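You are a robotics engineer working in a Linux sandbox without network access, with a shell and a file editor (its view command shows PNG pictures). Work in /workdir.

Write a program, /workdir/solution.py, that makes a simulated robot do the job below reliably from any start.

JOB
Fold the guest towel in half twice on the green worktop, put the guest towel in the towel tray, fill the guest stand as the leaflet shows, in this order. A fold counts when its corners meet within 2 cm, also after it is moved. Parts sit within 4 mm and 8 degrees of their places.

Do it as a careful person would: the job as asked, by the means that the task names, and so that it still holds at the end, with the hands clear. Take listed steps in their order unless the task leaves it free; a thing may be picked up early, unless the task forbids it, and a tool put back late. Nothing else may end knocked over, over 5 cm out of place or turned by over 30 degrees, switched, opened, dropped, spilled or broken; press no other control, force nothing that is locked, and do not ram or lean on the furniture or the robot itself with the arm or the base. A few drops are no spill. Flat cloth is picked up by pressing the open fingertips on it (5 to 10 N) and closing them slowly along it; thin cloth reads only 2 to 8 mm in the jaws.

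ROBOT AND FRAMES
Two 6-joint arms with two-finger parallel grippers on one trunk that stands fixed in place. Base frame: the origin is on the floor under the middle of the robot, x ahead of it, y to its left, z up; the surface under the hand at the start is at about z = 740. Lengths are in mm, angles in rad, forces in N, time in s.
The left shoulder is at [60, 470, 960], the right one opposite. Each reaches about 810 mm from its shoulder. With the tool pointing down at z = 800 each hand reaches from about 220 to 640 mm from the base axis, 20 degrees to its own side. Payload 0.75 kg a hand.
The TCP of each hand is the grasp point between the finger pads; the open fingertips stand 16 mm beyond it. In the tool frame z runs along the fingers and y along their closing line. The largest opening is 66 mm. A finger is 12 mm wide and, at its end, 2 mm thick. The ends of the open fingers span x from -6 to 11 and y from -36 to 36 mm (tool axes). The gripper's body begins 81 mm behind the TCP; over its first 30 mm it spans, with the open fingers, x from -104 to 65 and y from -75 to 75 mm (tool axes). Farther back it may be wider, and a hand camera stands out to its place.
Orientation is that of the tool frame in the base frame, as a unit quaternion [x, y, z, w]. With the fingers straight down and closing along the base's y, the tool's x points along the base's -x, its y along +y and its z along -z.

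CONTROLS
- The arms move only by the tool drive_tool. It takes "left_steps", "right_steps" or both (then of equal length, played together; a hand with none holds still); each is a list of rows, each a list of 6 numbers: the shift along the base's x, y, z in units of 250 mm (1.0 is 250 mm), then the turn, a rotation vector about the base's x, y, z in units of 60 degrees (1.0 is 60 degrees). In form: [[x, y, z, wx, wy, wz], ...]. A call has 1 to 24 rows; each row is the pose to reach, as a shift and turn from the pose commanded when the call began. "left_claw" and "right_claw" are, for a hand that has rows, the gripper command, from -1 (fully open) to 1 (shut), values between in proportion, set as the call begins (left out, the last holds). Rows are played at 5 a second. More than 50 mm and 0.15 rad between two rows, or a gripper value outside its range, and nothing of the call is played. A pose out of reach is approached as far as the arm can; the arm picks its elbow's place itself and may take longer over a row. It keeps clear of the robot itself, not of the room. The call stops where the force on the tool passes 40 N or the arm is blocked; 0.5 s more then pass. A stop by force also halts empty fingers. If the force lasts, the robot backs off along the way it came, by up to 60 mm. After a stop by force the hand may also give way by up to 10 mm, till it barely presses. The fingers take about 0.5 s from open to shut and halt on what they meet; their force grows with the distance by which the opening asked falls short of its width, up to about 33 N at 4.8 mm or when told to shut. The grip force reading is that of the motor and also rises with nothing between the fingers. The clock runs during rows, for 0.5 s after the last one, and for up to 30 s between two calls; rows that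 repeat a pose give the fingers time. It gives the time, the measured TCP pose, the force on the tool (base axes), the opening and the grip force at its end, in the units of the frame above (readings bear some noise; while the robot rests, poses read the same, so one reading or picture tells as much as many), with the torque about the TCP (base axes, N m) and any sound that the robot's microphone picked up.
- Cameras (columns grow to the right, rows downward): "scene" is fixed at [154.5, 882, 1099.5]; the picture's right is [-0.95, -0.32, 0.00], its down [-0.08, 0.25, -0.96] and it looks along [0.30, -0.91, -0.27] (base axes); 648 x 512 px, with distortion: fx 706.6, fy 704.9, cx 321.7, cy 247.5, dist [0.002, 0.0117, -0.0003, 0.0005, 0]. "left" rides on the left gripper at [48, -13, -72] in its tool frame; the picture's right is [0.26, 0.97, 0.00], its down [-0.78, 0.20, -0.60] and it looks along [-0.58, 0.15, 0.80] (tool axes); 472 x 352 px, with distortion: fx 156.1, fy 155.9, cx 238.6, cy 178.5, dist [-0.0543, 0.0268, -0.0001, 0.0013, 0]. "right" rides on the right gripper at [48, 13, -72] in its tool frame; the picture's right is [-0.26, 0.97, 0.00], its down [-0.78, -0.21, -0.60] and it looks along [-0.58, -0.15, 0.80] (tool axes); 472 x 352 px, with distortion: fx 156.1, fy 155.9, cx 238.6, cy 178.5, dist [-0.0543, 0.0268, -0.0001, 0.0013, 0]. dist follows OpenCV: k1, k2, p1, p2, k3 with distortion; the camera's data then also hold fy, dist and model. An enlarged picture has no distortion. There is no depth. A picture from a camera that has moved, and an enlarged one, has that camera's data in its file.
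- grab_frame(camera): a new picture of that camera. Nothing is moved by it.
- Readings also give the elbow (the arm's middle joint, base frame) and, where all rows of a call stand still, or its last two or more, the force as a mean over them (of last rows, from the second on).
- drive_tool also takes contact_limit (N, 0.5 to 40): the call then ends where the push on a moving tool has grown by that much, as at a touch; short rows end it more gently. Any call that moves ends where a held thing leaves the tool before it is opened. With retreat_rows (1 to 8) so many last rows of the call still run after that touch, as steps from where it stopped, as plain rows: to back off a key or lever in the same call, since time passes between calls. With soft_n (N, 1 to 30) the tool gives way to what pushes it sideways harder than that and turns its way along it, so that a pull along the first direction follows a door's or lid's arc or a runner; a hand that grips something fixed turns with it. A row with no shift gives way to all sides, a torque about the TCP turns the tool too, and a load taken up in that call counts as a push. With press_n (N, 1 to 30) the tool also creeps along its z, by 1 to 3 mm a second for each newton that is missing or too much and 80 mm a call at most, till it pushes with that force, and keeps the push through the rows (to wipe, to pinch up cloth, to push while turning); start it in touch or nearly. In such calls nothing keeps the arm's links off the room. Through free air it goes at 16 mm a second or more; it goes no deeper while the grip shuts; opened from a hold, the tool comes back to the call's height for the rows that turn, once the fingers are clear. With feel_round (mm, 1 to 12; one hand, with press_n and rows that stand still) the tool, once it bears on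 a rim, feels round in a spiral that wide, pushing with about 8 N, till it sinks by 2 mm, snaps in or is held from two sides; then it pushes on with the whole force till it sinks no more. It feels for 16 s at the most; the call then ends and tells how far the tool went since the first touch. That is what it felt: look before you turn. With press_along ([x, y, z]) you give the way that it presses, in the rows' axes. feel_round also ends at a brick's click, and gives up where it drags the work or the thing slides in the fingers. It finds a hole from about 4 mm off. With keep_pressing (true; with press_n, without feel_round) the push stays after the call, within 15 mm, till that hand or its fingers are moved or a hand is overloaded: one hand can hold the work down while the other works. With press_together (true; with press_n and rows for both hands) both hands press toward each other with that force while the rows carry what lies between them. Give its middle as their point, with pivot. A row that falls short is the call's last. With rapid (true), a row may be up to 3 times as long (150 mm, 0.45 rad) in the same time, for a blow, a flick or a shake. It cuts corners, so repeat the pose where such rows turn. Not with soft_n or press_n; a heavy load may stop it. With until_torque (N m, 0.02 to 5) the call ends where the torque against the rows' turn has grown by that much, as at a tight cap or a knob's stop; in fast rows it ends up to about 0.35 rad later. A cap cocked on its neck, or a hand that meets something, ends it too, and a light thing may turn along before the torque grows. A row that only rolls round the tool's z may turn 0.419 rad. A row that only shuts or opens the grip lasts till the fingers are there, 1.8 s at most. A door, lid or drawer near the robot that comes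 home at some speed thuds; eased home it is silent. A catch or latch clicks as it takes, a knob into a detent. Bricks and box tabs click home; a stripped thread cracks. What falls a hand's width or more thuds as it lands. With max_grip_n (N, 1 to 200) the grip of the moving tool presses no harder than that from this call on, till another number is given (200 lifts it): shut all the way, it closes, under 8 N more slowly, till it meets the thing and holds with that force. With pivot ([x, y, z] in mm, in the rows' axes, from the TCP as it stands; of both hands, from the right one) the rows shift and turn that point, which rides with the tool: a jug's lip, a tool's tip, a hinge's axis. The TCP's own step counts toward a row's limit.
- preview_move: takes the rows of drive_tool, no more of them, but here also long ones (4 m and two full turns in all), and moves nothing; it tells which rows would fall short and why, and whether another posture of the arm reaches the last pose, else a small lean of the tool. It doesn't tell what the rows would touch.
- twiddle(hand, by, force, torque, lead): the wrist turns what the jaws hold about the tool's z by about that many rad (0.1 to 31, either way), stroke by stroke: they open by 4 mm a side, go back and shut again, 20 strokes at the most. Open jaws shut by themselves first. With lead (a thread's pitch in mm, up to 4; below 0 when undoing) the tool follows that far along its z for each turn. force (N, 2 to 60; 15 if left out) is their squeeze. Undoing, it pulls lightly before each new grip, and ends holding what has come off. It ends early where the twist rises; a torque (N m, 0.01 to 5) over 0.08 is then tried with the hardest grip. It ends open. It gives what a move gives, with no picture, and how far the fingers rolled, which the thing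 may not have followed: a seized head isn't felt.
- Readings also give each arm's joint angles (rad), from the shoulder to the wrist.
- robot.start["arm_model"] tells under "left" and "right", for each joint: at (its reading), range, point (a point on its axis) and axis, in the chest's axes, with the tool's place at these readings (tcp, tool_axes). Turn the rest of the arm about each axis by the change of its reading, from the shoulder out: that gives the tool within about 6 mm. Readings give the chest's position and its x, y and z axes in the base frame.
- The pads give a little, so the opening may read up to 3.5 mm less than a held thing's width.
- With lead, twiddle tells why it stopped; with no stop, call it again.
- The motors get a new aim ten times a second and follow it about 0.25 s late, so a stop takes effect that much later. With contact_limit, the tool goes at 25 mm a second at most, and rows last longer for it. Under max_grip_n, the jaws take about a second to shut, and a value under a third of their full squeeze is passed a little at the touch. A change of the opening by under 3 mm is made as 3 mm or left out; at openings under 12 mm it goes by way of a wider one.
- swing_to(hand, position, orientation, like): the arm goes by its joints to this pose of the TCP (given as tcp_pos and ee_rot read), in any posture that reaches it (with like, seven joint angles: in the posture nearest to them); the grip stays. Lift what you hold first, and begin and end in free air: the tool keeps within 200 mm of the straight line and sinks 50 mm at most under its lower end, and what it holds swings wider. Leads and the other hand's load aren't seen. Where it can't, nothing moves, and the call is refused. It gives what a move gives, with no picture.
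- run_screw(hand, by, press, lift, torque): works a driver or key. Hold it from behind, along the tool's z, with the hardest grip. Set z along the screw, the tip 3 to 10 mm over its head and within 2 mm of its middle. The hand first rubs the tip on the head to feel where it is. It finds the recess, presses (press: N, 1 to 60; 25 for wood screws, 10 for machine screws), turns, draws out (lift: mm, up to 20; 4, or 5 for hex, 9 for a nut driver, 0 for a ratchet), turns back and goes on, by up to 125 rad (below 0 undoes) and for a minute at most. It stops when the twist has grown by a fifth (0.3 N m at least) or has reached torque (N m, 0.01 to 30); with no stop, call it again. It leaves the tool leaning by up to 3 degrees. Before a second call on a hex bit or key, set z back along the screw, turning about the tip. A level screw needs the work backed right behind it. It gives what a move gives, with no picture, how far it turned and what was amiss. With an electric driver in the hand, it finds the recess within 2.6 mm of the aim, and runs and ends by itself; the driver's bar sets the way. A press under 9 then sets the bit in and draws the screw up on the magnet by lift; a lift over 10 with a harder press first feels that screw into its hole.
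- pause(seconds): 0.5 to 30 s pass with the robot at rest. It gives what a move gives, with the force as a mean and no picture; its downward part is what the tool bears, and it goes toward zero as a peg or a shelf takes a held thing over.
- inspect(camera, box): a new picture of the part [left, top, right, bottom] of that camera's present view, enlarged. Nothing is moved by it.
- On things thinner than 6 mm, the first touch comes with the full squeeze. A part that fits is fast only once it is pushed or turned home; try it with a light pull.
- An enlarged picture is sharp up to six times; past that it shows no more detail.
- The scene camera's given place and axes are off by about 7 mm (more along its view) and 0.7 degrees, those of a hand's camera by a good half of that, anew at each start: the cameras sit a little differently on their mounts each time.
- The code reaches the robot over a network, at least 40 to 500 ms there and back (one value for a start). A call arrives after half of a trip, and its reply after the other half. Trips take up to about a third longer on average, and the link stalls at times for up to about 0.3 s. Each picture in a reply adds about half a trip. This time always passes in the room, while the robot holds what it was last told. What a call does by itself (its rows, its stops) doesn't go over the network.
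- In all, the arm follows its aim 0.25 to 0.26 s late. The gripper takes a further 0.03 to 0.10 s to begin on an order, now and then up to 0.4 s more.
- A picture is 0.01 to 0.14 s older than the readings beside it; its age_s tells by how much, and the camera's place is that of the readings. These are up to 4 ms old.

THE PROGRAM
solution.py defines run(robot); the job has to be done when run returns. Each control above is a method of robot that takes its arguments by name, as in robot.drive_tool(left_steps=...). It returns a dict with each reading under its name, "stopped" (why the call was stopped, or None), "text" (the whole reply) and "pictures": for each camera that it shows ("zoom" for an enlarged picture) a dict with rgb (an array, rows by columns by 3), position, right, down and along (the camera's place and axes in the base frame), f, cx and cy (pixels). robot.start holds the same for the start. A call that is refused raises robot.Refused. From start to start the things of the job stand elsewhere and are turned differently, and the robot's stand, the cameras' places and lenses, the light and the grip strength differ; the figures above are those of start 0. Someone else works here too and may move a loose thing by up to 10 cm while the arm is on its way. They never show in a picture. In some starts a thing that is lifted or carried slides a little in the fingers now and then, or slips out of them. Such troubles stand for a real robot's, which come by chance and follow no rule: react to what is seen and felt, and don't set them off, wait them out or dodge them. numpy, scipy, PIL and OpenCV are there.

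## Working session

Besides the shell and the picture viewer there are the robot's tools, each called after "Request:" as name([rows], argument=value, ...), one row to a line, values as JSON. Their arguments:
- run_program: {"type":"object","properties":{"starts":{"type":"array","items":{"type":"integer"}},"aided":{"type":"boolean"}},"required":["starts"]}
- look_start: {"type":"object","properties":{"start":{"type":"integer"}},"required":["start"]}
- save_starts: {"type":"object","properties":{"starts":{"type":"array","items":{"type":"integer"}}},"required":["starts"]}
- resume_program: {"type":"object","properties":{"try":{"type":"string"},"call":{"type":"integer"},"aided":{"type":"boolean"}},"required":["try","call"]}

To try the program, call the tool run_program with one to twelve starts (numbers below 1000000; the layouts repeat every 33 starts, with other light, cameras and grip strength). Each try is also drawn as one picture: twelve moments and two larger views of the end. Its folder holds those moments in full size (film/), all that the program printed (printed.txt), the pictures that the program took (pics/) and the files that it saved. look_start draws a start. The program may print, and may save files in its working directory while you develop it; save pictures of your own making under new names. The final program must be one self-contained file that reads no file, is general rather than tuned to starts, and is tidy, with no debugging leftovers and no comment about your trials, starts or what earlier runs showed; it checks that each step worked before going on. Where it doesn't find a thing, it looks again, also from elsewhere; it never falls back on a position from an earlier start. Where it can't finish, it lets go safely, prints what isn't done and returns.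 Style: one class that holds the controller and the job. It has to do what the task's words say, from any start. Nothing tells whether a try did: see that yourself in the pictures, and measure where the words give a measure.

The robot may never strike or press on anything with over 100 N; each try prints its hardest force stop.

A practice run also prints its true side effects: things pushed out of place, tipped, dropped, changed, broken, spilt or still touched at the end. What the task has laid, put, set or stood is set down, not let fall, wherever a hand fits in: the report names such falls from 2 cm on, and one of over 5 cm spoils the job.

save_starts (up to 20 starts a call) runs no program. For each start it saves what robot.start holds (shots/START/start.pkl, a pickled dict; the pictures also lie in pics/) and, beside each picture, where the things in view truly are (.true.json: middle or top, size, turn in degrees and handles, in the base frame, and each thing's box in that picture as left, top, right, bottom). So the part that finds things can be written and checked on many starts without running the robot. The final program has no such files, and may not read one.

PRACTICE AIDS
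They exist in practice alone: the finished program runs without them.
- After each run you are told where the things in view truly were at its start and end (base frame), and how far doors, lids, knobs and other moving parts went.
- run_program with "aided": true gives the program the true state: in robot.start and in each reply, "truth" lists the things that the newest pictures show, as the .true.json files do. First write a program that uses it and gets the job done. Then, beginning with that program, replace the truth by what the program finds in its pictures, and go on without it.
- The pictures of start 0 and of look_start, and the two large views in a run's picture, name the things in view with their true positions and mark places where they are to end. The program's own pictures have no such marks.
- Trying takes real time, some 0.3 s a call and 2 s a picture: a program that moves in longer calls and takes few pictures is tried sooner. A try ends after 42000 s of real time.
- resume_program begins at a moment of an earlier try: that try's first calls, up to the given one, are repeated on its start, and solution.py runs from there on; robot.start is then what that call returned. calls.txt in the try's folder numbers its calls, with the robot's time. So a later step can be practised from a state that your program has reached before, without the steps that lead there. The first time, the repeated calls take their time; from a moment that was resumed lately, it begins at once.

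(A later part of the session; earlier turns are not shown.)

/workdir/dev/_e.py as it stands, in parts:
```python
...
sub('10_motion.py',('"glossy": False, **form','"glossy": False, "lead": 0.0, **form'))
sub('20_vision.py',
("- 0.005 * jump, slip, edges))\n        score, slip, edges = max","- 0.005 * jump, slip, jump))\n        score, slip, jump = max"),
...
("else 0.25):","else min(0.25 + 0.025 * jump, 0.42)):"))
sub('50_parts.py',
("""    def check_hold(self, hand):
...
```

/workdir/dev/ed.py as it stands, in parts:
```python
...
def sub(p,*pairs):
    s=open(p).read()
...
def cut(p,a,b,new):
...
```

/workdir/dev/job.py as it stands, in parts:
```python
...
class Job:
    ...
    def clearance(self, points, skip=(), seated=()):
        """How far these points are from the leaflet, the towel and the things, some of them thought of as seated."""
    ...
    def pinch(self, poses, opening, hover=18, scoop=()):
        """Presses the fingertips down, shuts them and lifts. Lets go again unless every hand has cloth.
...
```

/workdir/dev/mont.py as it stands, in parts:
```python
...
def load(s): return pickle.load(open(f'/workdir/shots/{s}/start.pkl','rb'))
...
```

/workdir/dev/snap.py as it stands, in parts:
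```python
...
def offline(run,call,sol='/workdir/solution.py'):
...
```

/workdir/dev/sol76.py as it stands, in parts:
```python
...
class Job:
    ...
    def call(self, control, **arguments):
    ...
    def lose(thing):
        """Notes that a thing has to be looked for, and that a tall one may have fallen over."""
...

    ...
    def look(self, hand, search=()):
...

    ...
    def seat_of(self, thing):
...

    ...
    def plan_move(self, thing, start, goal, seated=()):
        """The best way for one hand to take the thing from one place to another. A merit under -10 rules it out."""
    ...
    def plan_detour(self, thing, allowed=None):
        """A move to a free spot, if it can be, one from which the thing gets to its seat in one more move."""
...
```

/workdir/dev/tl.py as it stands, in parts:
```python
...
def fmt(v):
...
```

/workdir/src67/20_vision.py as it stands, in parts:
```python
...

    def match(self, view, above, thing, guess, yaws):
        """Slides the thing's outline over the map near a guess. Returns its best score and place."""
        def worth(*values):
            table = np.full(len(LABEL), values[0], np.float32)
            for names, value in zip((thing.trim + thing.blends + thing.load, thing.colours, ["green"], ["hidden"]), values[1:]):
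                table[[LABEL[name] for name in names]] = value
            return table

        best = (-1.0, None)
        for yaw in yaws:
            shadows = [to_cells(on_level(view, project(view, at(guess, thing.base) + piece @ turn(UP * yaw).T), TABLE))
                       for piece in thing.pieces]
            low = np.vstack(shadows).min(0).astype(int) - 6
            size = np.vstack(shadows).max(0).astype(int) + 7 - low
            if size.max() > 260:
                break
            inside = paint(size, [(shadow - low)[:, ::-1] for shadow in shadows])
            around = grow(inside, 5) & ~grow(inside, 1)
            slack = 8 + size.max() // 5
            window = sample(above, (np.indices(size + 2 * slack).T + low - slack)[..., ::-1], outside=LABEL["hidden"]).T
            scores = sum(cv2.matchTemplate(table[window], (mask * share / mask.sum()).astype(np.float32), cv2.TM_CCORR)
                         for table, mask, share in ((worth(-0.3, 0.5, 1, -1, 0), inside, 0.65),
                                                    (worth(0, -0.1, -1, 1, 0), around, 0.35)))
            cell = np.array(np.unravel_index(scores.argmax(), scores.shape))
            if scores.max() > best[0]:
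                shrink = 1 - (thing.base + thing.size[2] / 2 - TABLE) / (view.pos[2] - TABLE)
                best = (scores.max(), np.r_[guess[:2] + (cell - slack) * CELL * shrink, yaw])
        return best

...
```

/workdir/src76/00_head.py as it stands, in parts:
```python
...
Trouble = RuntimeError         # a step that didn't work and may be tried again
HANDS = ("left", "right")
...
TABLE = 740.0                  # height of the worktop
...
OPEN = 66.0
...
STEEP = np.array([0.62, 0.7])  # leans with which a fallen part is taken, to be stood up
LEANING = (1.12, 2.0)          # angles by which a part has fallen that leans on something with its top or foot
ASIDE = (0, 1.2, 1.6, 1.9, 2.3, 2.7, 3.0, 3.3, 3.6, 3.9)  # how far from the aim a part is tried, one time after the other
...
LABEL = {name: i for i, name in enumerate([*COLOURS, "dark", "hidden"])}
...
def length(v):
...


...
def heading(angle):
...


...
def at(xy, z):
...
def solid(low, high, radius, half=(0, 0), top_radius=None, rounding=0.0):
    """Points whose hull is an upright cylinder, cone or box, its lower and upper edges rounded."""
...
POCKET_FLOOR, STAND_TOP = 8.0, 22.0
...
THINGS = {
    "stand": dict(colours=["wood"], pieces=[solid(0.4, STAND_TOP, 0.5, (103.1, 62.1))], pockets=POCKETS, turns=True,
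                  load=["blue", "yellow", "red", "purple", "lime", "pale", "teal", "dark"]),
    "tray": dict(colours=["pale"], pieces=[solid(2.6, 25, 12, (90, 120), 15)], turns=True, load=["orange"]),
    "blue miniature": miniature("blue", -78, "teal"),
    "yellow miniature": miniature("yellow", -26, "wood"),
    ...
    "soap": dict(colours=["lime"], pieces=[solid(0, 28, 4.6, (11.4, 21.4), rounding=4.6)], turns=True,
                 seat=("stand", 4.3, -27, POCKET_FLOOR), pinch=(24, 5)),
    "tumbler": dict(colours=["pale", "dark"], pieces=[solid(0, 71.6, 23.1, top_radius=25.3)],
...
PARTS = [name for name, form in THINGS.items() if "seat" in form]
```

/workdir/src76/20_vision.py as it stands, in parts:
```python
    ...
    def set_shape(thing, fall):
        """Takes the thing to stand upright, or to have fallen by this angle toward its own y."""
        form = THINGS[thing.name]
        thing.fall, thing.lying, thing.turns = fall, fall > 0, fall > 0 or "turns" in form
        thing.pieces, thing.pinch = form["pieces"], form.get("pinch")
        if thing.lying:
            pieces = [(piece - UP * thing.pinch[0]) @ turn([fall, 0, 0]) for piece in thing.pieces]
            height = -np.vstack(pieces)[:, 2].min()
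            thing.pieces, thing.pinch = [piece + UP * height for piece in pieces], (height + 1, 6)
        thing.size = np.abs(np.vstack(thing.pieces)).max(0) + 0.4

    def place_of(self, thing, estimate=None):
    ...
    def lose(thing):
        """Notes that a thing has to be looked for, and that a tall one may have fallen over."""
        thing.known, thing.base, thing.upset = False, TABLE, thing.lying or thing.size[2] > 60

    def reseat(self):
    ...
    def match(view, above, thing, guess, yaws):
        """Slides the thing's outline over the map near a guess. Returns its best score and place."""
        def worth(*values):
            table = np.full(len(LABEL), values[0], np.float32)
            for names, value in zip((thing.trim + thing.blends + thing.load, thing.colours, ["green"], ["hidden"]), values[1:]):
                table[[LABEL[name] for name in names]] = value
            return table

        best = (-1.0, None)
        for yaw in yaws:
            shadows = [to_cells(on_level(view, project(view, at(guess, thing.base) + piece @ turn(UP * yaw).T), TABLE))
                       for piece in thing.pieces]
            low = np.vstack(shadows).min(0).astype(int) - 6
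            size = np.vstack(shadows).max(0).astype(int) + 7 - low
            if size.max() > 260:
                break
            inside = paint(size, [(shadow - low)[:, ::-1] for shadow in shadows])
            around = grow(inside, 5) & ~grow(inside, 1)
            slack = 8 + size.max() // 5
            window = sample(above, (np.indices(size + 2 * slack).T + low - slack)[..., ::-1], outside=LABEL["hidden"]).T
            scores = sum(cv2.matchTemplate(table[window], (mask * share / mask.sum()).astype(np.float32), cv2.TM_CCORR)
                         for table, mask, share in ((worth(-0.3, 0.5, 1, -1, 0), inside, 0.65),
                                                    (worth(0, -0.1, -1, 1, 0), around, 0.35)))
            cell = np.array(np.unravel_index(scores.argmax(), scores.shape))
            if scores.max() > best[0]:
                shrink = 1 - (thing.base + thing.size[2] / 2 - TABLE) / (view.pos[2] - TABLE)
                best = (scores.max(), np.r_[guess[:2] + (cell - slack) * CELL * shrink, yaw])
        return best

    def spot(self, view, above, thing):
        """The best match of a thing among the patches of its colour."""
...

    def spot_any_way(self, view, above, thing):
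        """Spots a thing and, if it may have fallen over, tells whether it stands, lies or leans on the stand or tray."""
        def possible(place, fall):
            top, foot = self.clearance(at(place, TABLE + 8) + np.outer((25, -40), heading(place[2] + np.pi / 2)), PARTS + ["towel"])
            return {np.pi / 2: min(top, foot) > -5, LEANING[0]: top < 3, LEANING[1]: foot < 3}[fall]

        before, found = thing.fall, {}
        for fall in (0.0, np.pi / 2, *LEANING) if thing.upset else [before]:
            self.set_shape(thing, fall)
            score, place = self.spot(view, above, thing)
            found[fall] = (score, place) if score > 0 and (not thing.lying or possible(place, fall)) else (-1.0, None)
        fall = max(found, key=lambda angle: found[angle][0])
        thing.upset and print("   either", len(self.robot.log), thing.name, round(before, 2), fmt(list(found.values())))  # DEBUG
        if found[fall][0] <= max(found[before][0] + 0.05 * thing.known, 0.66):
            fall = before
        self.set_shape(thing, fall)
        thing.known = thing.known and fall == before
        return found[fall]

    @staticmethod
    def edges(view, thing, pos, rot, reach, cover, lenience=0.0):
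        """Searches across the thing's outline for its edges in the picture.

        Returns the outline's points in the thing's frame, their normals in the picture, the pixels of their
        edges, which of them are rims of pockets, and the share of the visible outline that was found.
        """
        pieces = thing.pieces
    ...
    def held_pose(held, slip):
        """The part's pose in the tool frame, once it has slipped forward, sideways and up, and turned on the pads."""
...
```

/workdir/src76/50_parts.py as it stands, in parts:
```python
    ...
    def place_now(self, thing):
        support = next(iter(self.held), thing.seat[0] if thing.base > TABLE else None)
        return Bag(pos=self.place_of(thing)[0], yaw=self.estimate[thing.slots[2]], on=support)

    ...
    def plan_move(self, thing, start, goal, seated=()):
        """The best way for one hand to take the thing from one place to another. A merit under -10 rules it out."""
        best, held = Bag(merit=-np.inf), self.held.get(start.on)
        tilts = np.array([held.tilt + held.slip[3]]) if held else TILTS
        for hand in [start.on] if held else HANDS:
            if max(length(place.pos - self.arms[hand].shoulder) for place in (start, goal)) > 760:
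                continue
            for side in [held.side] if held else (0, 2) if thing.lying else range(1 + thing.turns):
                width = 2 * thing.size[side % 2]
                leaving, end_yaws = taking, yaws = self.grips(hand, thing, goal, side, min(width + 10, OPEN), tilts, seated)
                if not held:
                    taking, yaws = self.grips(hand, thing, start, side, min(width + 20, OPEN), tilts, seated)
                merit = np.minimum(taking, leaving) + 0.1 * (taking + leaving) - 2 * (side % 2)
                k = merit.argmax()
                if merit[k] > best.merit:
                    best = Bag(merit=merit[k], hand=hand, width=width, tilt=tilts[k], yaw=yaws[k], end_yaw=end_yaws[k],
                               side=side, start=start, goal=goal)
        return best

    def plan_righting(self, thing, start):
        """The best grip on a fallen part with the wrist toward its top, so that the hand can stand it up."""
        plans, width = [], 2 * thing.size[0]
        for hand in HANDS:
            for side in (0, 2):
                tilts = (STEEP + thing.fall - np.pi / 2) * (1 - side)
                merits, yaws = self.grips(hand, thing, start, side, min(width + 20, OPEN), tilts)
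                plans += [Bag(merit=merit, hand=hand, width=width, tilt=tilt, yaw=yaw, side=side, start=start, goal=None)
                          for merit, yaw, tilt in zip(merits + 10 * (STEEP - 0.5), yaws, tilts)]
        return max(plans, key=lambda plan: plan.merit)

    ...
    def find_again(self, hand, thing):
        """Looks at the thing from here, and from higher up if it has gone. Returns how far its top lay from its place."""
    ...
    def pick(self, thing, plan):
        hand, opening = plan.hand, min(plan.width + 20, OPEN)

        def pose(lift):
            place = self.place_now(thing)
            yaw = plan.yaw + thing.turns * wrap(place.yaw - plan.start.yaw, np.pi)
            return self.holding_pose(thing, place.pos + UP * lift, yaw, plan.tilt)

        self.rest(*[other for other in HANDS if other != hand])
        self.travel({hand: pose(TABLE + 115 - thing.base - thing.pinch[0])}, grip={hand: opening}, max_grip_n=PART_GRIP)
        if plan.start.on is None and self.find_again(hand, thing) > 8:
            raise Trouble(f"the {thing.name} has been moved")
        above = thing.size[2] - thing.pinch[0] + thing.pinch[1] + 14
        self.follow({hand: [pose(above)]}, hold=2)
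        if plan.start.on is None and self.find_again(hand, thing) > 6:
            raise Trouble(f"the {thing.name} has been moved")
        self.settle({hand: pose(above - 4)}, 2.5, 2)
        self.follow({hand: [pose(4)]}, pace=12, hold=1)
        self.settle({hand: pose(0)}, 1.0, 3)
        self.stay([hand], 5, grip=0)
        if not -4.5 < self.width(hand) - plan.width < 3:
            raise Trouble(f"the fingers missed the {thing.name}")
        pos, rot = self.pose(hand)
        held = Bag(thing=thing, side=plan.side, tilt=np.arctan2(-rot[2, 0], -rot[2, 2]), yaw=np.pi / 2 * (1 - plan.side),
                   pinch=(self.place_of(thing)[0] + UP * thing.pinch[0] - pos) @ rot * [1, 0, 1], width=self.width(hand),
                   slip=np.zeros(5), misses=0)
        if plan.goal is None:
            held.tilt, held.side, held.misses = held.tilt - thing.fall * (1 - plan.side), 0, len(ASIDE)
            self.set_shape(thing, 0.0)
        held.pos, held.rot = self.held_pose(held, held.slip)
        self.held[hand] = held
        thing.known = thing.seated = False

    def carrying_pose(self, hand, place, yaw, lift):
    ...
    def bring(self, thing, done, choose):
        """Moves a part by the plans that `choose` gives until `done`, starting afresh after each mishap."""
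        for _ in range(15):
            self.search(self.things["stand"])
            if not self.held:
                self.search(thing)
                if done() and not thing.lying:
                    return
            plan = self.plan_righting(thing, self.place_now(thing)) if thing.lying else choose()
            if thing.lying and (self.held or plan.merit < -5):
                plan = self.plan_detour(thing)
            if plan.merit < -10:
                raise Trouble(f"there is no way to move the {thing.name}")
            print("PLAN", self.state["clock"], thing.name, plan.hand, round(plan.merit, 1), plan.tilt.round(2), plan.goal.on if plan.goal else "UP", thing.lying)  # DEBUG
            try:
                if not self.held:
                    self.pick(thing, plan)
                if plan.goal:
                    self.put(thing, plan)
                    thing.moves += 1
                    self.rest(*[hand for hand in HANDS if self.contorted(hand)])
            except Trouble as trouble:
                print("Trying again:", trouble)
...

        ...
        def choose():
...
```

```bash
cd /workdir/src; cat 10_motion.py; tail -32 30_survey.py
```

```text
class Job:
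    def __init__(self, robot):
        self.robot = robot
        self.state = robot.start
        self.arms = {hand: self.read_arm(hand) for hand in HANDS}
        self.things = {}
        for i, (name, form) in enumerate(THINGS.items()):
            form = {"trim": [], "blends": [], "load": [], "pockets": [], "glossy": False, "lead": 0.0, **form}
            self.things[name] = Bag(name=name, slots=42 + 3 * i + np.arange(3), base=TABLE, moves=0,
                                    known=False, seated=False, upset=False, **form)
            self.set_shape(self.things[name], 0.0)
        self.held = {}
        # One estimate for the errors of the readings and the places (x, y, turn) of the things
        doubt = np.r_[ARM_DOUBT, ARM_DOUBT, SCENE_DOUBT, np.ones(3 * len(THINGS))]
        self.estimate, self.spread = np.zeros(len(doubt)), np.diag(doubt ** 2)
        self.green = {}
        self.ground = self.bench = None
        self.benches = []      # where the towel has been tried
        self.extra_bite = 0.0  # how much more cloth than usual the fingers take for the second fold

    # ------------------------------------------------------------------ kinematics

    def read_arm(self, hand):
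        model = self.robot.start["arm_model"][hand]
        chest = np.array(self.robot.start["chest position"])
        points = np.array(model["point"])[JOINTS] + chest
        return Bag(zero=np.array(model["at"])[JOINTS], points=points, shoulder=points[1],
                   axes=unit(np.array(model["axis"])[JOINTS]), limits=np.array(model["range"])[JOINTS],
                   tcp=np.array(model["tcp"]) + chest, tool=turn(rotvec(np.array(model["tool_axes"]).T)),
                   lag=np.zeros(6), mount=np.zeros(3), looked_from=None, unreached=[])

    def chain(self, hand, q):
        """Pose of the TCP at these joint angles, and its Jacobian."""
        arm = self.arms[hand]
        rot, shift = np.eye(3), np.zeros(3)
        axes, points = np.empty((6, 3)), np.empty((6, 3))
        for i in range(6):
            axes[i], points[i] = rot @ arm.axes[i], rot @ arm.points[i] + shift
            rot = rot @ turn(arm.axes[i] * (q[i] - arm.zero[i]))
            shift = points[i] - rot @ arm.points[i]
        tcp = rot @ arm.tcp + shift
        return tcp, rot @ arm.tool, np.vstack([np.cross(axes, tcp - points).T, axes.T])

    @staticmethod
    def solve(hand, pos, rot, q, chain):
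        q = np.array(q, float)
        for _ in range(25):
            p, r, jac = chain(hand, q)
            scale = np.array([1, 1, 1, 200, 200, 200.0])
            miss = np.r_[pos - p, rotvec(rot @ r.T)] * scale
            if length(miss) < 0.02:
                break
            jac = jac * scale[:, None]
            step = np.linalg.solve(jac.T @ jac + 25 * np.eye(6), jac.T @ miss)
            q += step * min(1.0, 0.3 / np.abs(step).max())
            q[2] = max(q[2], 0.5)
        return q

    def joints(self, hand):
        """The joint readings, sharpened with the finer reading of the TCP."""
        q = np.array(self.state[hand + "_joint angles"])[JOINTS]
        pos, _, jac = self.chain(hand, q)
        miss = np.array(self.state[hand + "_tcp_pos"]) - pos
        return q + jac[:3].T @ np.linalg.solve(jac[:3] @ jac[:3].T + 400 * np.eye(3), miss)

    @staticmethod
    def error_model(rot, jac):
        """The shift and turn of the hand for each of the arm's errors."""
        hinges = jac[:, [1, 2, 4]]
        load = (hinges[2] - 100 * np.cross(hinges[3:].T, rot[:, 2])[:, 2]) / [400, 300, 100]
        return np.hstack([jac, hinges * load, np.kron(np.eye(2), rot), np.eye(6)[:, :3]])

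    def true_chain(self, hand, q):
        pos, rot, jac = self.chain(hand, q)
        error = self.error_model(rot, jac) @ self.estimate[CAMERA_SLOTS[hand]]
        return pos + error[:3], turn(error[3:]) @ rot, jac

    def pose(self, hand):
        return self.true_chain(hand, self.joints(hand))[:2]

    def width(self, hand):
        return self.state[hand + "_gripper_width"]

    def stretch(self, hand, pos, rot):
        return length(pos - HAND_LENGTH * rot[..., 2] - self.arms[hand].shoulder)

    def reaches(self, hand, pos, rot, most=ARM_REACH):
        """Whether the arm gets to these poses, clear of its own shoulder and of the crossbeam."""
        arm = pos - HAND_LENGTH * rot[..., 2] - self.arms[hand].shoulder
        points = pos[..., None, :] + hand_shape(OPEN)[FINGER_POINTS:] @ np.swapaxes(rot, -1, -2)
        able = (length(arm) <= most) & (length(arm[..., :2]) >= 160) & (pos[..., 0] > BEAM_FRONT + 25)
        for failed_pos, failed_rot in self.arms[hand].unreached:
            able &= (length(pos - failed_pos) > 25) | (np.abs(rot - failed_rot).max((-1, -2)) > 0.3)
        return able & ((points[..., 0] > BEAM_FRONT) | (points[..., 2] > BEAM_TOP)).all(-1)

    def wrist_bend(self, hand, pos, rot):
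        """How far the tool points below the forearm's line. Near zero the wrist can't steer."""
        arm = pos - HAND_LENGTH * rot[..., 2] - self.arms[hand].shoulder
        slope = np.arcsin(unit(arm)[..., 2]) - np.arccos(np.minimum(length(arm) / ARM_LENGTH, 1))
        return slope - np.arctan2(rot[..., 2, 2], (rot[..., :2, 2] * unit(arm[..., :2])).sum(-1))

    def outward(self, hand, pos):
        return bearing(pos[:2] - self.arms[hand].shoulder[:2])

    # ------------------------------------------------------------------ motion

    def call(self, control, **arguments):
        try:
            reply = getattr(self.robot, control)(**arguments)
        except self.robot.Refused as refusal:
            raise Trouble(f"{control} was refused: {refusal}") from refusal
        if "clock" in reply:
            self.state = reply
        return reply

    def plan_rows(self, paths, pace):
        """Poses along the waypoints, as many for each hand, at most `pace` mm apart."""
        here = {hand: self.pose(hand) for hand in paths}
        rows = {hand: [] for hand in paths}
        for stage in zip(*paths.values()):
            legs = {}
            for hand, (pos, rot) in zip(paths, stage):
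                rot = here[hand][1] if rot is None else rot
                legs[hand] = (*here[hand], pos - here[hand][0], rotvec(rot @ here[hand][1].T))
                here[hand] = (pos, rot)
            count = max(max(length(leg[2]) / pace, length(leg[3]) / 0.11) for leg in legs.values())
            count = max(1, int(np.ceil(count - 0.05)))
            for hand, (pos, rot, shift, spin) in legs.items():
                rows[hand] += [(pos + shift * k / count, turn(spin * k / count) @ rot) for k in range(1, count + 1)]
        return rows

    def commands(self, hand, poses):
        """Rows for these poses, each joint led by the slack that its friction eats."""
        arm = self.arms[hand]
        q = turned_at = self.joints(hand)
        lag = arm.lag.copy()
        base_pos, base_rot, _ = self.chain(hand, q + lag)
        rows, lags = [], []
        for pos, rot in poses:
            q = self.solve(hand, pos, rot, q, self.true_chain)
            q[5] = np.clip(q[5], *0.97 * arm.limits[5])
            play = JOINT_PLAY.copy()
            play[1] *= 0.3 + 0.7 * length((pos - 140 * rot[:, 2] - arm.shoulder)[:2]) / 480
            moved = np.abs(q - turned_at) > 0.0012
            lag = np.where(moved, np.sign(q - turned_at) * play, lag)
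            turned_at = np.where(moved, q, turned_at)
            p, r, _ = self.chain(hand, q + lag)
            rows.append(np.r_[(p - base_pos) / 250, rotvec(r @ base_rot.T) / np.radians(60)])
            lags.append(lag)
        return np.array(rows), lags

    def follow(self, paths, pace=30.0, hold=0, grip=None, **options):
        """Moves one or both hands through true poses."""
        paths = self.plan_rows(paths, pace)
        poses, shorts = {hand: rows + rows[-1:] * hold for hand, rows in paths.items()}, 0
        while True:
            planned = {hand: self.commands(hand, rows[:20]) for hand, rows in poses.items()}
            steps = np.stack([np.vstack([np.zeros(6), rows]) for rows, _ in planned.values()])
            gaps = np.diff(steps, axis=1)
            parts = np.ceil(np.maximum(length(gaps[..., :3]) * 250 / 48, length(gaps[..., 3:]) * np.radians(60) / 0.14)
                            .max(0) + 1e-6).astype(int)
            used = max(1, int((np.cumsum(parts) <= 24).sum()))
            arguments = dict(options)
            for hand, rows in zip(planned, steps):
                rows = [rows[i] + (rows[i + 1] - rows[i]) * (k + 1) / parts[i] for i in range(used) for k in range(parts[i])]
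                arguments[hand + "_steps"] = np.round(rows[:24], 5).tolist()
                if grip and hand in grip:
                    arguments[hand + "_claw"] = float(np.clip(1 - 2 * grip[hand] / OPEN, -1, 1))
            reply = self.call("drive_tool", **arguments)
            short = re.search(r"out of reach.*?row (\d+).*?short by ([\d.]+) mm.*", reply["text"])
            if short:
                used, shorts = min(used, int((np.cumsum(parts) < int(short[1])).sum()) + 1), shorts + 1
            for hand in planned:
                self.arms[hand].lag = np.zeros(6) if reply["stopped"] or short else planned[hand][1][used - 1]
            poses = {hand: rows[used:] for hand, rows in poses.items()}
            if reply["stopped"]:
                raise Trouble(reply["stopped"])
            if short and (float(short[2]) > (30 if poses[hand] else 15) or shorts > 10):
                if len(paths) == 1:
                    self.arms[hand].unreached.append(paths[hand][-1])
                raise Trouble("a pose is out of reach")
            if not poses[hand]:
                return

    def move(self, hand, *waypoints, rot=None, grip=None, **options):
        self.follow({hand: [(np.array(p, float), rot) for p in waypoints]},
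                    grip=None if grip is None else {hand: grip}, **options)

    def route(self, hand, pos, rot, height):
        """Waypoints up to a height, across and down to a pose, round the shoulder and within the wrist's roll."""
        start, start_rot = self.pose(hand)
        ends = [(at(start, max(start[2], height)), start_rot), (at(pos, max(pos[2], height)), rot)]
        middle = (ends[0][0] + ends[1][0]) / 2
        middle[0] = max(middle[0], min(320, middle[0] + 0.3 * length(start - pos)))
        yaws, tilts = [], []
        for p, r in ends:
            yaws.append(wrap(bearing(r[:, 1] + np.cross(UP, -r[:, 0])) - np.pi / 2 - self.outward(hand, p)))
            tilts.append(np.arccos(-r[2, 2]))
        if abs(yaws[0] - yaws[1]) > 1.2:
            half_way = tool_axes(self.outward(hand, middle) + np.mean(yaws), np.mean(tilts))
        else:
            half_way = turn(rotvec(rot @ start_rot.T) / 2) @ start_rot
        stages = [(ends[0], height - start[2] > 3), ((middle, half_way), length(start - pos) > 60 or abs(yaws[0] - yaws[1]) > 1.2),
                  (ends[1], height - pos[2] > 3), ((pos, rot), True)]
        return [self.within_reach(hand, *stage) for stage, needed in stages if needed]

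    def within_reach(self, hand, pos, rot, least=0.0):
        """The pose, leaned outward about the TCP as far as the arm needs. High up it keeps more in reserve."""
        axis, most = np.cross(heading(self.outward(hand, pos)), UP), ARM_REACH + np.interp(pos[2], (1100, 1300), (8, -15))
        for lean in np.arange(least, 1.3, 0.03):
            if self.stretch(hand, pos, turn(axis * lean) @ rot) <= most:
                break
        return pos, turn(axis * lean) @ rot

    def steerable(self, hand, pos, rot):
        """The pose, leaned inward till the wrist can steer or outward till the arm reaches."""
        return self.within_reach(hand, pos, rot, min(self.wrist_bend(hand, pos, rot) - 0.22, 0))

    def travel(self, goals, height=TABLE + 130, hold=2, **options):
        height = max([height] + [TABLE + 105 + held.thing.pinch[0] for held in self.held.values()])
        routes = {hand: self.route(hand, *goal, height) for hand, goal in goals.items()}
        count = max(map(len, routes.values()))
        self.follow({hand: way + way[-1:] * (count - len(way)) for hand, way in routes.items()},
                    **{"pace": 45, "hold": hold, **options})

    def rest(self, *hands):
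        """Takes the hands out of the way, each to its own side."""
        goals = {hand: (np.array([290, 430 * SIDES[hand], 1000.0]), tool_axes(0, 0.1)) for hand in hands}
        for hand in hands:
            if self.contorted(hand):
                self.unwind(hand)
        goals = {hand: goal for hand, goal in goals.items() if length(goal[0] - self.pose(hand)[0]) > 25}
        if goals:
            self.travel(goals, grip={hand: OPEN for hand in goals if hand not in self.held})

    def contorted(self, hand):
        """Whether the arm is stretched out, or its wrist has flipped over."""
        return self.joints(hand)[2] < 0.25 or self.joints(hand)[4] < 0

    def unwind(self, hand):
        """Swings an arm back into its usual posture."""
        if self.pose(hand)[0][2] < TABLE + 150:
            self.call("drive_tool", **{hand + "_steps": [[0, 0, 0.1 * row, 0, 0, 0] for row in range(1, 6)]})
        self.call("swing_to", hand=hand, position=[300, 400 * SIDES[hand], 1080], orientation=[0, 1, 0, 0],
                  like=[0.2, -0.4, 0, 2.0, 0, 1.4, 0.2])
        self.arms[hand].lag = np.zeros(6)

    def nudged(self, hand, pos, rot, beyond):
        """A pose close to a nearby one that spares the big joints small moves, in which they would stick and jump.

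        The wrist makes up for them, so that the point `beyond` mm under the TCP still gets to its place.
        """
        q = self.joints(hand)
        here, here_rot, jac = self.true_chain(hand, q)
        spin, lever, scale = rotvec(rot @ here_rot.T), -beyond * UP, np.array([1, 1, 0.3, 35, 35, 35])
        miss = np.r_[pos - here + np.cross(spin, lever), spin] * scale
        jac = np.vstack([jac[:3] + np.cross(jac[3:].T, lever).T, jac[3:]]) * scale[:, None]
        step = np.linalg.lstsq(jac, miss, 1e-3)[0]
        going_on = step[1] * self.arms[hand].lag[1] > 0
        free = np.abs(step) >= [0.006, 0.0015 if going_on else 0.005, 0.012, 0, 0, 0]
        step[:] = 0
        step[free] = np.linalg.lstsq(jac[:, free], miss, 1e-3)[0]
        return self.true_chain(hand, q + step)[:2]

    def settle(self, goals, within=1.0, tries=3, beyond=TIP, **options):
        """Corrects until the point `beyond` mm under each TCP rests where these poses would have it."""
        for _ in range(tries):
            off = {}
            for hand, (pos, rot) in goals.items():
                here, here_rot = self.pose(hand)
                spin = rotvec(rot @ here_rot.T)
                if length((pos - here - np.cross(spin, beyond * UP)) * [1, 1, 0.4]) > within or length(spin) > 0.05:
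                    off[hand] = [self.nudged(hand, pos, rot, beyond) if length(spin) < 0.1 else (pos, rot)]
            if not off:
                return
            self.follow(off, **{"pace": 5, "hold": 1, **options})

    def stay(self, hands, rows=2, grip=None, shifts=None, **options):
        """A call whose rows stand still, after a small shift at the most: for the fingers, or for pressing."""
        for hand in hands:
            options[hand + "_steps"] = [np.r_[shifts[hand] / 250 if shifts else np.zeros(3), 0, 0, 0].tolist()] * rows
            if grip is not None:
                options[hand + "_claw"] = float(np.clip(1 - 2 * grip / OPEN, -1, 1))
        return self.call("drive_tool", **options)
        towel = largest(ndimage.binary_opening(orange & ~green, np.ones((7, 7))))
        bare = largest(green | grow(towel | self.footprints(), 6))
        worktop = paint(MAP_SHAPE, [np.argwhere(bare)[:, ::-1]])
        stand = self.place_of(self.things["stand"])[0]
        behind = (MAP_POINTS[..., 0] > stand[0]) & (np.abs(MAP_POINTS[..., 1] - stand[1]) < 400)
        leaflet = np.maximum.accumulate(ndimage.binary_opening(behind & ~bare, np.ones((12, 25))), axis=0)
        self.ground = Bag(margin=ndimage.distance_transform_edt(np.pad(worktop & ~leaflet, 1))[1:-1, 1:-1] * CELL,
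                          towel=towel, leaflet=ndimage.maximum_filter(np.cumsum(leaflet, 0) * 2 * CELL, (13, 15)).clip(0, 270))

    def footprints(self):
        return paint(MAP_SHAPE, [to_cells(self.place_of(thing)[0] + thing.pieces[0] @ self.place_of(thing)[1].T)[:, ::-1]
                                 for thing in self.things.values() if thing.known])

    def clearance(self, points, skip=(), seated=()):
        """How far these points are from the leaflet, the towel and the things, some of them thought of as seated."""
        cells = tuple(np.moveaxis(np.clip(to_cells(points).astype(int), 0, np.array(MAP_SHAPE) - 1), -1, 0))
        relief = np.maximum(self.ground.leaflet[cells], 0 if "towel" in skip else 14 * self.ground.towel[cells])
        gaps = np.where(relief > 0, 0.5 * (points[..., 2] - TABLE - relief), 999.0)
        for thing in self.things.values():
            if thing.known and thing.name not in skip:
                place = self.seat_of(thing) if thing.name in seated else self.place_now(thing)
                local = np.abs((points - place.pos) @ turn(UP * place.yaw))
                if thing.turns:
                    beyond = local - thing.size
                else:
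                    beyond = np.stack([length(local[..., :2]), local[..., 2]], -1) - thing.size[1:]
                gaps = np.minimum(gaps, length(np.maximum(beyond, 0)) + np.minimum(beyond.max(-1), 0))
        return gaps

    def hand_clearance(self, pos, rot, opening, skip, seated=()):
        points = pos[..., None, :] + hand_shape(opening) @ np.swapaxes(rot, -1, -2)
        return np.minimum(self.clearance(points, skip, seated).min(-1), points[..., FINGER_POINTS:, 2].min(-1) - TABLE - 4)
```

```bash
cd /workdir/dev; cat > sl.py <<'E'
import pickle,glob,numpy as np,sys
for d in sorted(glob.glob('../runs/07[0-6]_*')):
    try: st,log=pickle.load(open(d+'/log.pkl','rb'))
    except Exception: continue
    out=[];pend=None;z0={}
    for i,(n,k,r,_,s) in enumerate(log):
        for h in('left','right'):
            if n=='drive_tool' and k.get(h+'_claw')==1 and s[h+'_gripper_width']>20: pend=(h,s[h+'_tcp_pos'][2],dict(z0))
        for t in r.get('truth',[]):
            if 'centre' in t:
                if pend and t['centre'][2]>830 and t['name'] in pend[2] and t['name'] not in('leaflet','guest towel'):
                    out.append((t['name'][-4:],round((t['centre'][2]-pend[2][t['name']])-(s[pend[0]+'_tcp_pos'][2]-pend[1])))); pend=None
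                z0[t['name']]=t['centre'][2]
    print(d[8:],len(out),'med',np.median([o[1] for o in out]) if out else '',[o for o in out if o[1]<-5])
E
python3 sl.py | tr -d "'" | cut -c1-170
```

```text
070_start141 12 med 0.0 []
070_start148 14 med 0.0 []
070_start150 21 med 0.0 [(ture, -17), ( pot, -9)]
070_start151 14 med 0.0 []
070_start154 13 med -1.0 [(ture, -7)]
070_start160 16 med 0.0 []
071_start148 5 med 2.0 []
072_start165 16 med 0.0 [(ture, -10)]
072_start167 13 med 2.0 []
072_start168 15 med 2.0 []
072_start169 14 med 0.0 []
072_start170 15 med -1.0 [(ture, -6), (over, -7)]
072_start172 17 med 0.0 []
072_start173 14 med -0.5 []
072_start174 6 med 0.0 []
072_start176 10 med 0.0 []
072_start177 14 med 0.5 []
072_start183 20 med 0.5 []
072_start187 13 med 0.0 [(ture, -6)]
073_start167 4 med 2.0 []
074_start167 4 med 2.0 []
075_start198 14 med 0.0 [(ture, -9)]
075_start199 16 med 0.0 []
075_start200 13 med 0.0 []
075_start207 12 med 0.0 []
075_start208 17 med 0.0 []
075_start209 10 med 0.0 []
075_start216 20 med 0.0 [(bler, -14), (ture, -10)]
075_start217 5 med 1.0 []
075_start219 14 med 0.0 []
075_start220 13 med 0.0 [(ture, -8), (ture, -8), (ture, -17)]
075_start226 15 med 0.0 []
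075_start230 16 med -0.5 [(ture, -7)]
076_start204 13 med 1.0 []
076_start211 12 med 0.0 []
076_start212 13 med 1.0 []
076_start213 13 med 1.0 []
076_start214 14 med 1.0 []
076_start215 14 med 0.0 []
076_start218 11 med 0.0 [( lid, -6), (ture, -6)]
076_start221 13 med 1.0 []
076_start222 15 med 0.0 [( lid, -7)]
076_start223 12 med 0.0 []
076_start228 13 med 0.0 [(ture, -7)]
076_start250 14 med 0.0 []
```

```bash
cd /workdir/dev; cat > sw.py <<'E'
import pickle,glob,numpy as np,sys
W=[]
for d in sorted(glob.glob('../runs/07[0-6]_*')+glob.glob('../runs/032_start22')+glob.glob('../runs/055_start46')):
    try: st,log=pickle.load(open(d+'/log.pkl','rb'))
    except Exception: continue
    zs=set()
    for i,(n,k,r,_,s) in enumerate(log):
        for h in('left','right'):
            if n=='drive_tool' and k.get(h+'_claw')==1 and s[h+'_gripper_width']>20: W.append(round(s[h+'_gripper_width']*2)/2)
        for t in r.get('truth',[]):
            if 'soap' in t['name'] and s['left_gripper_width']>60 and s['right_gripper_width']>60: zs.add(round(t['centre'][2]))
    if zs-{754,762}: print(d,zs)
print(dict(zip(*[a.tolist() for a in np.unique(W,return_counts=True)])))
E
python3 sw.py; grep -n "lying\|upset\|\.fall" ../src/*.py | grep -v "^../src/20_\|^../src/50_" | cut -c1-200; grep -n -A22 "def clear_bench" ../src/60_towel.py; cat f1.py build.sh final.sh; ls f*.py r*.py; grep -A1 "PLAN.*soap.*stand" ../runs/07[56]*/out.txt | grep sunk | awk '{printf "%s ", $NF}'
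```

```text
../runs/076_start218 {754, 778}
{22.0: 1, 24.5: 112, 25.0: 149, 31.0: 74, 40.5: 32, 41.0: 26, 47.0: 23, 47.5: 43, 48.0: 26, 48.5: 32, 49.0: 1, 51.0: 24, 56.0: 7, 56.5: 43, 57.0: 26}
../src/00_head.py:17:CLOTH = TABLE + 4.0            # height of the towel lying flat
../src/10_motion.py:10:                                    known=False, seated=False, upset=False, **form)
36:    def clear_bench(self):
37-        """Sets the parts aside that stand where the towel is to be handled, as far as there is room for them."""
38-        def parked(thing):
39-            return thing.moves >= 3 or self.out_of_the_way(self.place_of(thing)[0], thing, 0)
40-
41-        for _ in range(2 * len(PARTS)):
42-            worth = {thing.name: self.plan_parking(thing).worth + 0.1 * thing.size[2]
43-                     for thing in map(self.things.get, PARTS) if thing.known and not parked(thing)}
44-            if max(worth.values(), default=-np.inf) == -np.inf:
45-                worth and print("LEFT STANDING", list(worth))  # DEBUG
46-                return
47-            thing = self.things[max(worth, key=worth.get)]
48-            self.bring(thing, lambda: parked(thing), lambda: self.plan_parking(thing))
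49-
50-    def plan_parking(self, thing):
51-        """A move out of the way or, failing that, to a spot from which the other hand can take over."""
52-        plan = self.plan_detour(thing, self.out_of_the_way)
53-        if plan.merit < -10:
54-            plan = self.plan_detour(thing)
55-            plan.worth -= 30
56-        return plan
57-
58-    # ------------------------------------------------------------------ holding cloth
def exp(x):
    import h as H
    j=Job(x); x.job=j; notes(j,dict(pics=0)); ready=j.get_ready; fill=j.fill_stand
    def get_ready(): ready(); j.F=H.frame(j) if 'truth' in x.start else None
    j.get_ready=get_ready; j.run()
#!/bin/bash
# build.sh experiment.py [replay upto]
cd /workdir; cat src/[0-8]*.py > dev/job.py
( cat src/[0-8]*.py; echo; echo; cat dev/tl.py dev/$1; echo "
def run(robot):
    import sys; sys.path.insert(0,'/workdir/dev'); import h
    h.harness(robot,exp,${2:+'$2'}${2:+,}$3)" ) > solution.py
python3 -c "import ast;ast.parse(open('/workdir/solution.py').read())"
#!/bin/bash
cd /workdir; cat src/[0-9]*.py | grep -v '# DEBUG$' > solution.py; python3 -c "import ast;ast.parse(open('/workdir/solution.py').read())"; grep -n 'note(\|debug\|fitted\|robot.log' solution.py
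f1.py
f2.py
f3.py
f4.py
fin68.py
fs.py
r1.py
rl.py
rp.py
11.9 14.4 0.3 0.5 13.7 12.0 12.9 0.2 0.9 0.5 0.4 12.8 0.5 0.4 -0.0 0.7 0.0 0.6 14.0 0.5 11.9 
```

```bash
cd /workdir/dev; cat ed.py; cat > /tmp/e1.py <<'E'
from ed import *
sub('00_head.py',
('''                 seat=("stand", 4.3, -27, POCKET_FLOOR), pinch=(24, 5)),''',
'''                 on_side=[solid(0, 32, 4.6, (9.4, 21.4), rounding=4.6)], seat=("stand", 4.3, -27, POCKET_FLOOR), pinch=(20, 6)),'''))
sub('10_motion.py',
('known=False, seated=False, upset=False, **form)','known=False, seated=False, upset=False, rolled=False, **form)'))
sub('20_vision.py',
('''        thing.pieces, thing.pinch = form["pieces"], form.get("pinch")''',
 '''        thing.pieces, thing.pinch = form["on_side" if thing.rolled else "pieces"], form.get("pinch")'''),
('''        """Notes that a thing has to be looked for, and that a tall one may have fallen over."""
        thing.known, thing.base, thing.upset = False, TABLE, thing.lying or thing.size[2] > 60
''','''        """Notes that a thing has to be looked for, and that a part may have fallen over or onto the stand."""
        thing.known, thing.base, thing.upset = False, TABLE, thing.name in PARTS
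'''),
('''    @staticmethod
    def match(view, above,''','''    def match(self, view, above,'''),
('''        best = (-1.0, None)
        for yaw in yaws:
            shadows''','''        best, within, without = (-1.0, None), worth(-0.3, 0.5, 1, -1, 0), worth(0, -0.1, -1, 1, 0)
        if thing.upset and length(guess[:2] - self.place_of(self.things["stand"])[0][:2]) < 150:
            without[LABEL["wood"]] = 1
        for yaw in yaws:
            shadows'''),
('''((worth(-0.3, 0.5, 1, -1, 0), inside, 0.65),
                                                    (worth(0, -0.1, -1, 1, 0), around, 0.35)))''','''((within, inside, 0.65), (without, around, 0.35)))'''))
cut('20_vision.py','    def spot_any_way','    @staticmethod\n    def edges','''    def spot_any_way(self, view, above, thing):
        """Spots a thing and, if it may have fallen, tells whether it stands, lies or leans, and at which height."""
        def possible(place, fall, base):
            points = at(place, TABLE + 8) + np.outer((25, 0, -40), heading(place[2] + np.pi / 2))
            top, middle, foot = self.clearance(points, PARTS + ["towel"])
            if base > TABLE:
                return middle < 0 < self.clearance(at(place, base + 4), [thing.name]) - 3
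            return {0.0: middle > -5, np.pi / 2: min(top, foot) > -5, LEANING[0]: top < 3, LEANING[1]: foot < 3}[fall]

        if not thing.upset:
            return self.spot(view, above, thing)
        before, found = (thing.fall, thing.base), {}
        falls = (0.0, np.pi / 2, *LEANING) if thing.lying or thing.size[2] > 60 else (0.0,)
        for fall, thing.base in [(fall, TABLE) for fall in falls] + [(fall, TABLE + STAND_TOP) for fall in falls[:2]]:
            self.set_shape(thing, fall)
            score, place = self.spot(view, above, thing)
            found[fall, thing.base] = (score, place) if score > 0 and possible(place, fall, thing.base) else (-1.0, None)
        best = max(found, key=lambda way: found[way][0])
        print("   either", len(self.robot.log), thing.name, fmt(before), fmt([pair[0] for pair in found.values()]), fmt(found[best][1]))  # DEBUG
        if found[best][0] <= max(found[before][0] + 0.05 * thing.known, 0.66):
            best = before
        self.set_shape(thing, best[0])
        thing.base, thing.known = best[1], thing.known and best == before
        return found[best]

''')
sub('50_parts.py',
('''thing.seat[0] if thing.base > TABLE else None)''','''None if thing.base == TABLE else "stand" if thing.upset else thing.seat[0])'''),
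('''0.1 * (taking + leaving) - 2 * (side % 2)''','''0.1 * (taking + leaving) - (15 if thing.upset else 2) * (side % 2)'''),
('''        plans, width = [], 2 * thing.size[0]
        for hand in HANDS:
            for side in (0, 2):
                tilts = (STEEP + thing.fall - np.pi / 2) * (1 - side)
''','''        plans = []
        for hand in HANDS:
            for side, swing in [(1, np.pi / 2)] if thing.rolled else [(0, -thing.fall), (2, thing.fall)]:
                width, tilts = 2 * thing.size[side % 2], (np.pi / 2 - STEEP) * np.sign(swing) - swing
'''),
('''side=side, start=start, goal=None)
                          for''','''side=side, swing=swing, start=start, goal=None)
                          for'''),
('''            if thing.lying:
                return max(self.plan_righting''','''            if thing.lying or thing.rolled:
                return max(self.plan_righting'''),
('''        hand, opening = plan.hand, min(plan.width + 20, OPEN)
''','''        hand, opening, loose = plan.hand, min(plan.width + 20, OPEN), plan.start.on is None or thing.upset
'''),
('''if plan.start.on is None and self.find_again(hand, thing) > 8:''','''if loose and self.find_again(hand, thing) > 8:'''),
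('''if plan.start.on is None and self.find_again(hand, thing) > 6:''','''if loose and self.find_again(hand, thing) > 6:'''),
('''        if not -4.5 < self.width(hand) - plan.width < 3:
''','''        if "on_side" in THINGS[thing.name] and not thing.rolled and -7.5 < self.width(hand) - 2 * thing.size[0] < -4:
            thing.rolled = True
            self.set_shape(thing, 0.0)
            raise Trouble(f"the {thing.name} lies on its side")
        if not -4.5 < self.width(hand) - plan.width < 3:
'''),
('''            held.tilt, held.side, held.misses = held.tilt - thing.fall * (1 - plan.side), 0, len(ASIDE)
''','''            held.tilt, held.side, held.misses = held.tilt + plan.swing, plan.side % 2, len(ASIDE)
            if thing.rolled:
                upright = self.held_pose(held, held.slip)[1][:, 2]
                held.pinch += (thing.size[2] / 2 - thing.pinch[0]) * rot[2] + (thing.pinch[0] - thing.size[0]) * upright
            thing.rolled = False
'''),
('''        thing.known = thing.seated = False
''','''        thing.known = thing.seated = thing.upset = False
'''),
('''                if done() and not thing.lying:
                    return
            plan = self.plan_righting(thing, self.place_now(thing)) if thing.lying else choose()
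            if thing.lying and (self.held or plan.merit < -5):
''','''            fallen = thing.lying or thing.rolled
            if not (self.held or fallen or thing.upset and thing.base > TABLE) and done():
                return
            plan = self.plan_righting(thing, self.place_now(thing)) if fallen else choose()
            if fallen and (self.held or plan.merit < -5):
'''))
E
PYTHONPATH=. python3 /tmp/e1.py; cat r1.py f4.py; grep -n -A12 "^def fmt" tl.py; sed -n 436,443p ../runs/076_start218/calls.txt
```

```text
import os
os.chdir('/workdir/src')
def sub(p,*pairs):
    s=open(p).read()
    for a,b in pairs:
        assert a in s,(p,a[:60]); s=s.replace(a,b)
    open(p,'w').write(s)
def cut(p,a,b,new):
    s=open(p).read(); i=s.index(a); k=s.index(b,i) if b else len(s); open(p,'w').write(s[:i]+new+s[k:])
REL={
 'A':[((-9,3,1),18,1),((-22,14,1),44,0),((-28,50,1),44,0)],
 'B':[((0,-4,0.4),0,1),((-7,-5,0.4),20,1),((-16,-6,0.2),38,1),((-26,-6,0.2),58,1),((-26,50,0.2),58,0)],
 'C':[((0,0,0.5),0,1),((0,0,0.5),64,2),((0,50,0.5),64,0)],
 'D':[((0,0,1),60,2),((-10,50,1),60,0)],
 'E':[((0,0,1),26,1),((-8,25,1),26,0),((-10,50,1),26,0)],
 'F':[((0,-7,1),0,1),((-9,-4,1),18,1),((-22,7,1),44,0),((-28,50,1),44,0)],
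}
def exp(x):
    import snap as SN
    j=SN.load(Job,x,*SNAP); notes(j); V=variant()
    tips=[j.pose(h)[0]+TIP*j.pose(h)[1][:,2] for h in HANDS]
    foot=j.hem_between(*[at(t,TABLE) for t in tips]); height=np.mean([t[2] for t in tips])-TABLE
    x.grab_frame(camera='scene'); c0=C(j); o=np.argsort(c0[:,2])
    sense=-1 if foot.width<220 else 1; roll=0.5*sense
    for (far,high,r),w,hold in REL[V['r']]:
        j.follow(j.abreast(foot,foot.width,(sense*far,height+high,roll*r)),grip=dict.fromkeys(HANDS,w),hold=hold,pace=20)
        if V.get('pic'): x.szoom(tips[1],70)
    j.stay(HANDS,3); x.szoom(tips[1],120)
    R=turn(UP*foot.way); c=C(j)
    f=lambda X:fmt(((X[o]-X[o[0]])@R)[1:].round().astype(int))
    print('OFF',V,'h%.0f'%height,f(c0),'->',f(c),'moved',fmt(((c-c0)[o]@R)[:,:2].round().astype(int)))
from u import *
import re,glob,lay
S=lay.S; j=lay.world(1)
for n in sys.argv[1:]:
  for f in sorted(glob.glob('/workdir/runs/%03d_*/out.txt'%int(n))):
    for l in open(f):
        if l.startswith('CYCLE'): way=float(re.search(r'way=(\S+)',l)[1]); mid=np.array(eval(re.search(r'mid=(\S+)',l)[1]),float)
        if (m:=re.search(r'hover (\S+) C(.*)',l)) and len(eval(m[1]))>1: hv=m
        if m:=re.search(r'back (\S+) C(.*)',l): bk=m
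        if ' pinched' in l: pin=l.split('pinched')[1].strip()
        if m:=re.search(r'(\d+) t\d+ pressed (\S+)',l): pr=m
        if m:=re.search(r'(\d+) t\d+ jut (\S+) C(.*)',l):
            C=np.array(eval(m[3])); d=np.linalg.norm(C[:,None,:2]-C[:,:2],axis=2)
            if d.max()>150: continue
            o=np.argsort(C[:,2]); C=C[o]; kc=eval(bk[1])[0]
            if kc is None: continue
            B=S.turn(S.UP*way); L,R=[mid+B@np.r_[c,0] for c in eval(hv[1])]; hem=j.hem_between(L,R); r=[]
            for (h,s),t in zip(S.SIDES.items(),(.45,.2)):
                p,rot=j.edge_pose(h,hem.middle+s*S.heading(hem.way+np.pi/2)*(hem.width/2-22),hem.way,44,.3,t); r.append('%.2f'%abs(rot[2,1]))
            print(f.split('/')[3][1:].replace('start','').ljust(6),m[1].rjust(4),*r,R[:2].round(),'pr',eval(pr[2])[1][2],'over',kc[1]-C[2,1],kc[1]-C[3,1],pin)
28:def fmt(v):
29-    if isinstance(v,Bag): return '{'+' '.join(k[:3]+'='+fmt(w) for k,w in vars(v).items())+'}'
30-    if isinstance(v,(list,tuple)) or isinstance(v,np.ndarray) and v.ndim: return '['+','.join(map(fmt,v))+']'
31-    if isinstance(v,(float,np.floating)): return '%.0f'%v if abs(v)>=10 else '%.1f'%v if abs(v)>=1.5 else '%.2g'%round(v,2)
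32-    return str(v)
33-def notes(j,V={}):
34-    x=j.robot; j.V=V
35-    def note(tag,*a,pic=True):
36-        if pic and V.get("pics",1):
37-            x.szoom(j.bench.middle+UP*max(30,(max(j.pose(h)[0][2] for h in HANDS)-740)*0.6),270)
38-            if tag in('pinched','missed','took','end'): [x.grab_frame(camera=h) for h in HANDS if j.width(h)<30]
39-        B=lambda p:((np.array(p)-j.bench.middle)@turn(UP*j.bench.way)).round().astype(int)
40-        if tag in('hover','back'): a=[[None if c is None else B(c)[:2] for c in a[0]]]
436 692.4 s drive_tool
437 693.7 s drive_tool
438 694.7 s drive_tool
439 697.0 s drive_tool
440 700.1 s drive_tool
441 701.6 s drive_tool
442 703.9 s drive_tool
443 704.0 s grab_frame
```

```bash
cd /workdir/dev; cat > /tmp/e2.py <<'E'
from ed import *
sub('20_vision.py',('thing.known, thing.base, thing.upset = False, TABLE, thing.name in PARTS','thing.known, thing.rolled, thing.base, thing.upset = False, False, TABLE, thing.name in PARTS'))
E
PYTHONPATH=. python3 /tmp/e2.py; ./build.sh f1.py; (time python3 snap.py sol76.py 76_218 102 442) 2>&1 | tail -4 &  python3 snap.py sol76.py 76_213 361 451; wait; ls snaps | tr '\n' ' '
cat > /tmp/t1.py <<'E'
import snap as SN, numpy as np, time
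j,S=SN.offline('76_218',442); x=j.robot; soap=j.things['soap']; j.lose(soap)
for i in range(443,460):
    n,k=x.old[i-1][:2]
    if n=='grab_frame':
        t=time.time(); v=j.look(k['camera'],S.THINGS); print(i,k['camera'],'soap' in v.seen,soap.known,S.fmt(j.place_now(soap)),round(time.time()-t,1))
    else: j.call(n,**k)
print(j.F(x.truths['wrapped guest soap']['centre']))
print(S.fmt(j.plan_move(soap,j.place_now(soap),j.seat_of(soap))))
print(S.fmt(j.plan_detour(soap)))
soap.rolled=True; j.set_shape(soap,0.)
print(S.fmt(j.plan_righting(soap,j.place_now(soap))))
p=j.plan_detour(soap); print(S.fmt(p)); print(S.fmt(j.plan_righting(soap,p.goal)))
E
PYTHONPATH=. python3 /tmp/t1.py
```

```text
real	0m56.676s
user	0m56.730s
sys	0m0.321s
36_22_56.pkl 37_2_298.pkl 52_38_590.pkl 52_40_125.pkl 55_36_240.pkl 55_45_202.pkl 55_46_163.pkl 60_48_215.pkl 60_48_486.pkl 60_63_241.pkl 60_63_492.pkl 69_100_30.pkl 69_105_30.pkl 69_109_30.pkl 69_117_20.pkl 69_117_30.pkl 69_118_20.pkl 69_118_30.pkl 69_121_20.pkl 69_121_30.pkl 69_127_1118.pkl 69_127_1119.pkl 69_127_1120.pkl 69_127_1121.pkl 69_127_1122.pkl 69_127_1123.pkl 69_127_1124.pkl 69_127_1125.pkl 69_127_1126.pkl 69_127_1127.pkl 69_127_1128.pkl 69_127_1129.pkl 69_127_1130.pkl 69_127_1131.pkl 69_127_1132.pkl 69_127_1133.pkl 69_127_1134.pkl 69_127_1135.pkl 69_127_1136.pkl 69_127_1137.pkl 69_127_1138.pkl 69_127_1139.pkl 69_127_1140.pkl 69_127_1141.pkl 69_127_1142.pkl 69_127_1143.pkl 69_127_1144.pkl 69_127_1145.pkl 69_127_1146.pkl 69_127_1147.pkl 69_127_1148.pkl 69_127_1149.pkl 69_127_1150.pkl 69_127_1151.pkl 69_127_1152.pkl 69_127_1153.pkl 69_127_1154.pkl 69_127_1155.pkl 69_127_1156.pkl 69_127_1157.pkl 69_127_1158.pkl 69_127_1159.pkl 69_127_1160.pkl 69_127_1175.pkl 69_127_1177.pkl 69_127_1179.pkl 69_127_30.pkl 69_131_30.pkl 72_174_609.pkl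 72_174_627.pkl 75_209_117.pkl 75_209_385.pkl 75_217_189.pkl 75_217_192.pkl 75_217_195.pkl 75_217_304.pkl 75_217_423.pkl 75_217_512.pkl 75_217_514.pkl 76_213_361.pkl 76_213_451.pkl 76_218_102.pkl 76_218_442.pkl bt_55_35.pkl bt_55_36.pkl bt_55_37.pkl bt_55_46.pkl bt_60_48.pkl bt_60_56.pkl bt_60_58.pkl bt_60_63.pkl bt_60_64.pkl bt_60_78.pkl ih_69_100.pkl ih_69_105.pkl ih_69_109.pkl ih_69_117.pkl ih_69_118.pkl ih_69_131.pkl ih_70_141.pkl ih_70_148.pkl ih_70_150.pkl ih_70_151.pkl ih_70_154.pkl ih_70_160.pkl ih_72_165.pkl lr_55_35.pkl lr_55_36.pkl lr_55_37.pkl lr_55_45.pkl lr_55_46.pkl lr_55_47.pkl Traceback (most recent call last):
  File "/tmp/t1.py", line 1, in <module>
    import snap as SN, numpy as np, time
  File "/workdir/dev/snap.py", line 2, in <module>
    import sys,importlib.util,io,contextlib,pickle,h,os
  File "/workdir/dev/h.py", line 2, in <module>
    import pickle, time, glob, os, numpy as np, cv2, traceback
ModuleNotFoundError: No module named 'cv2'
```

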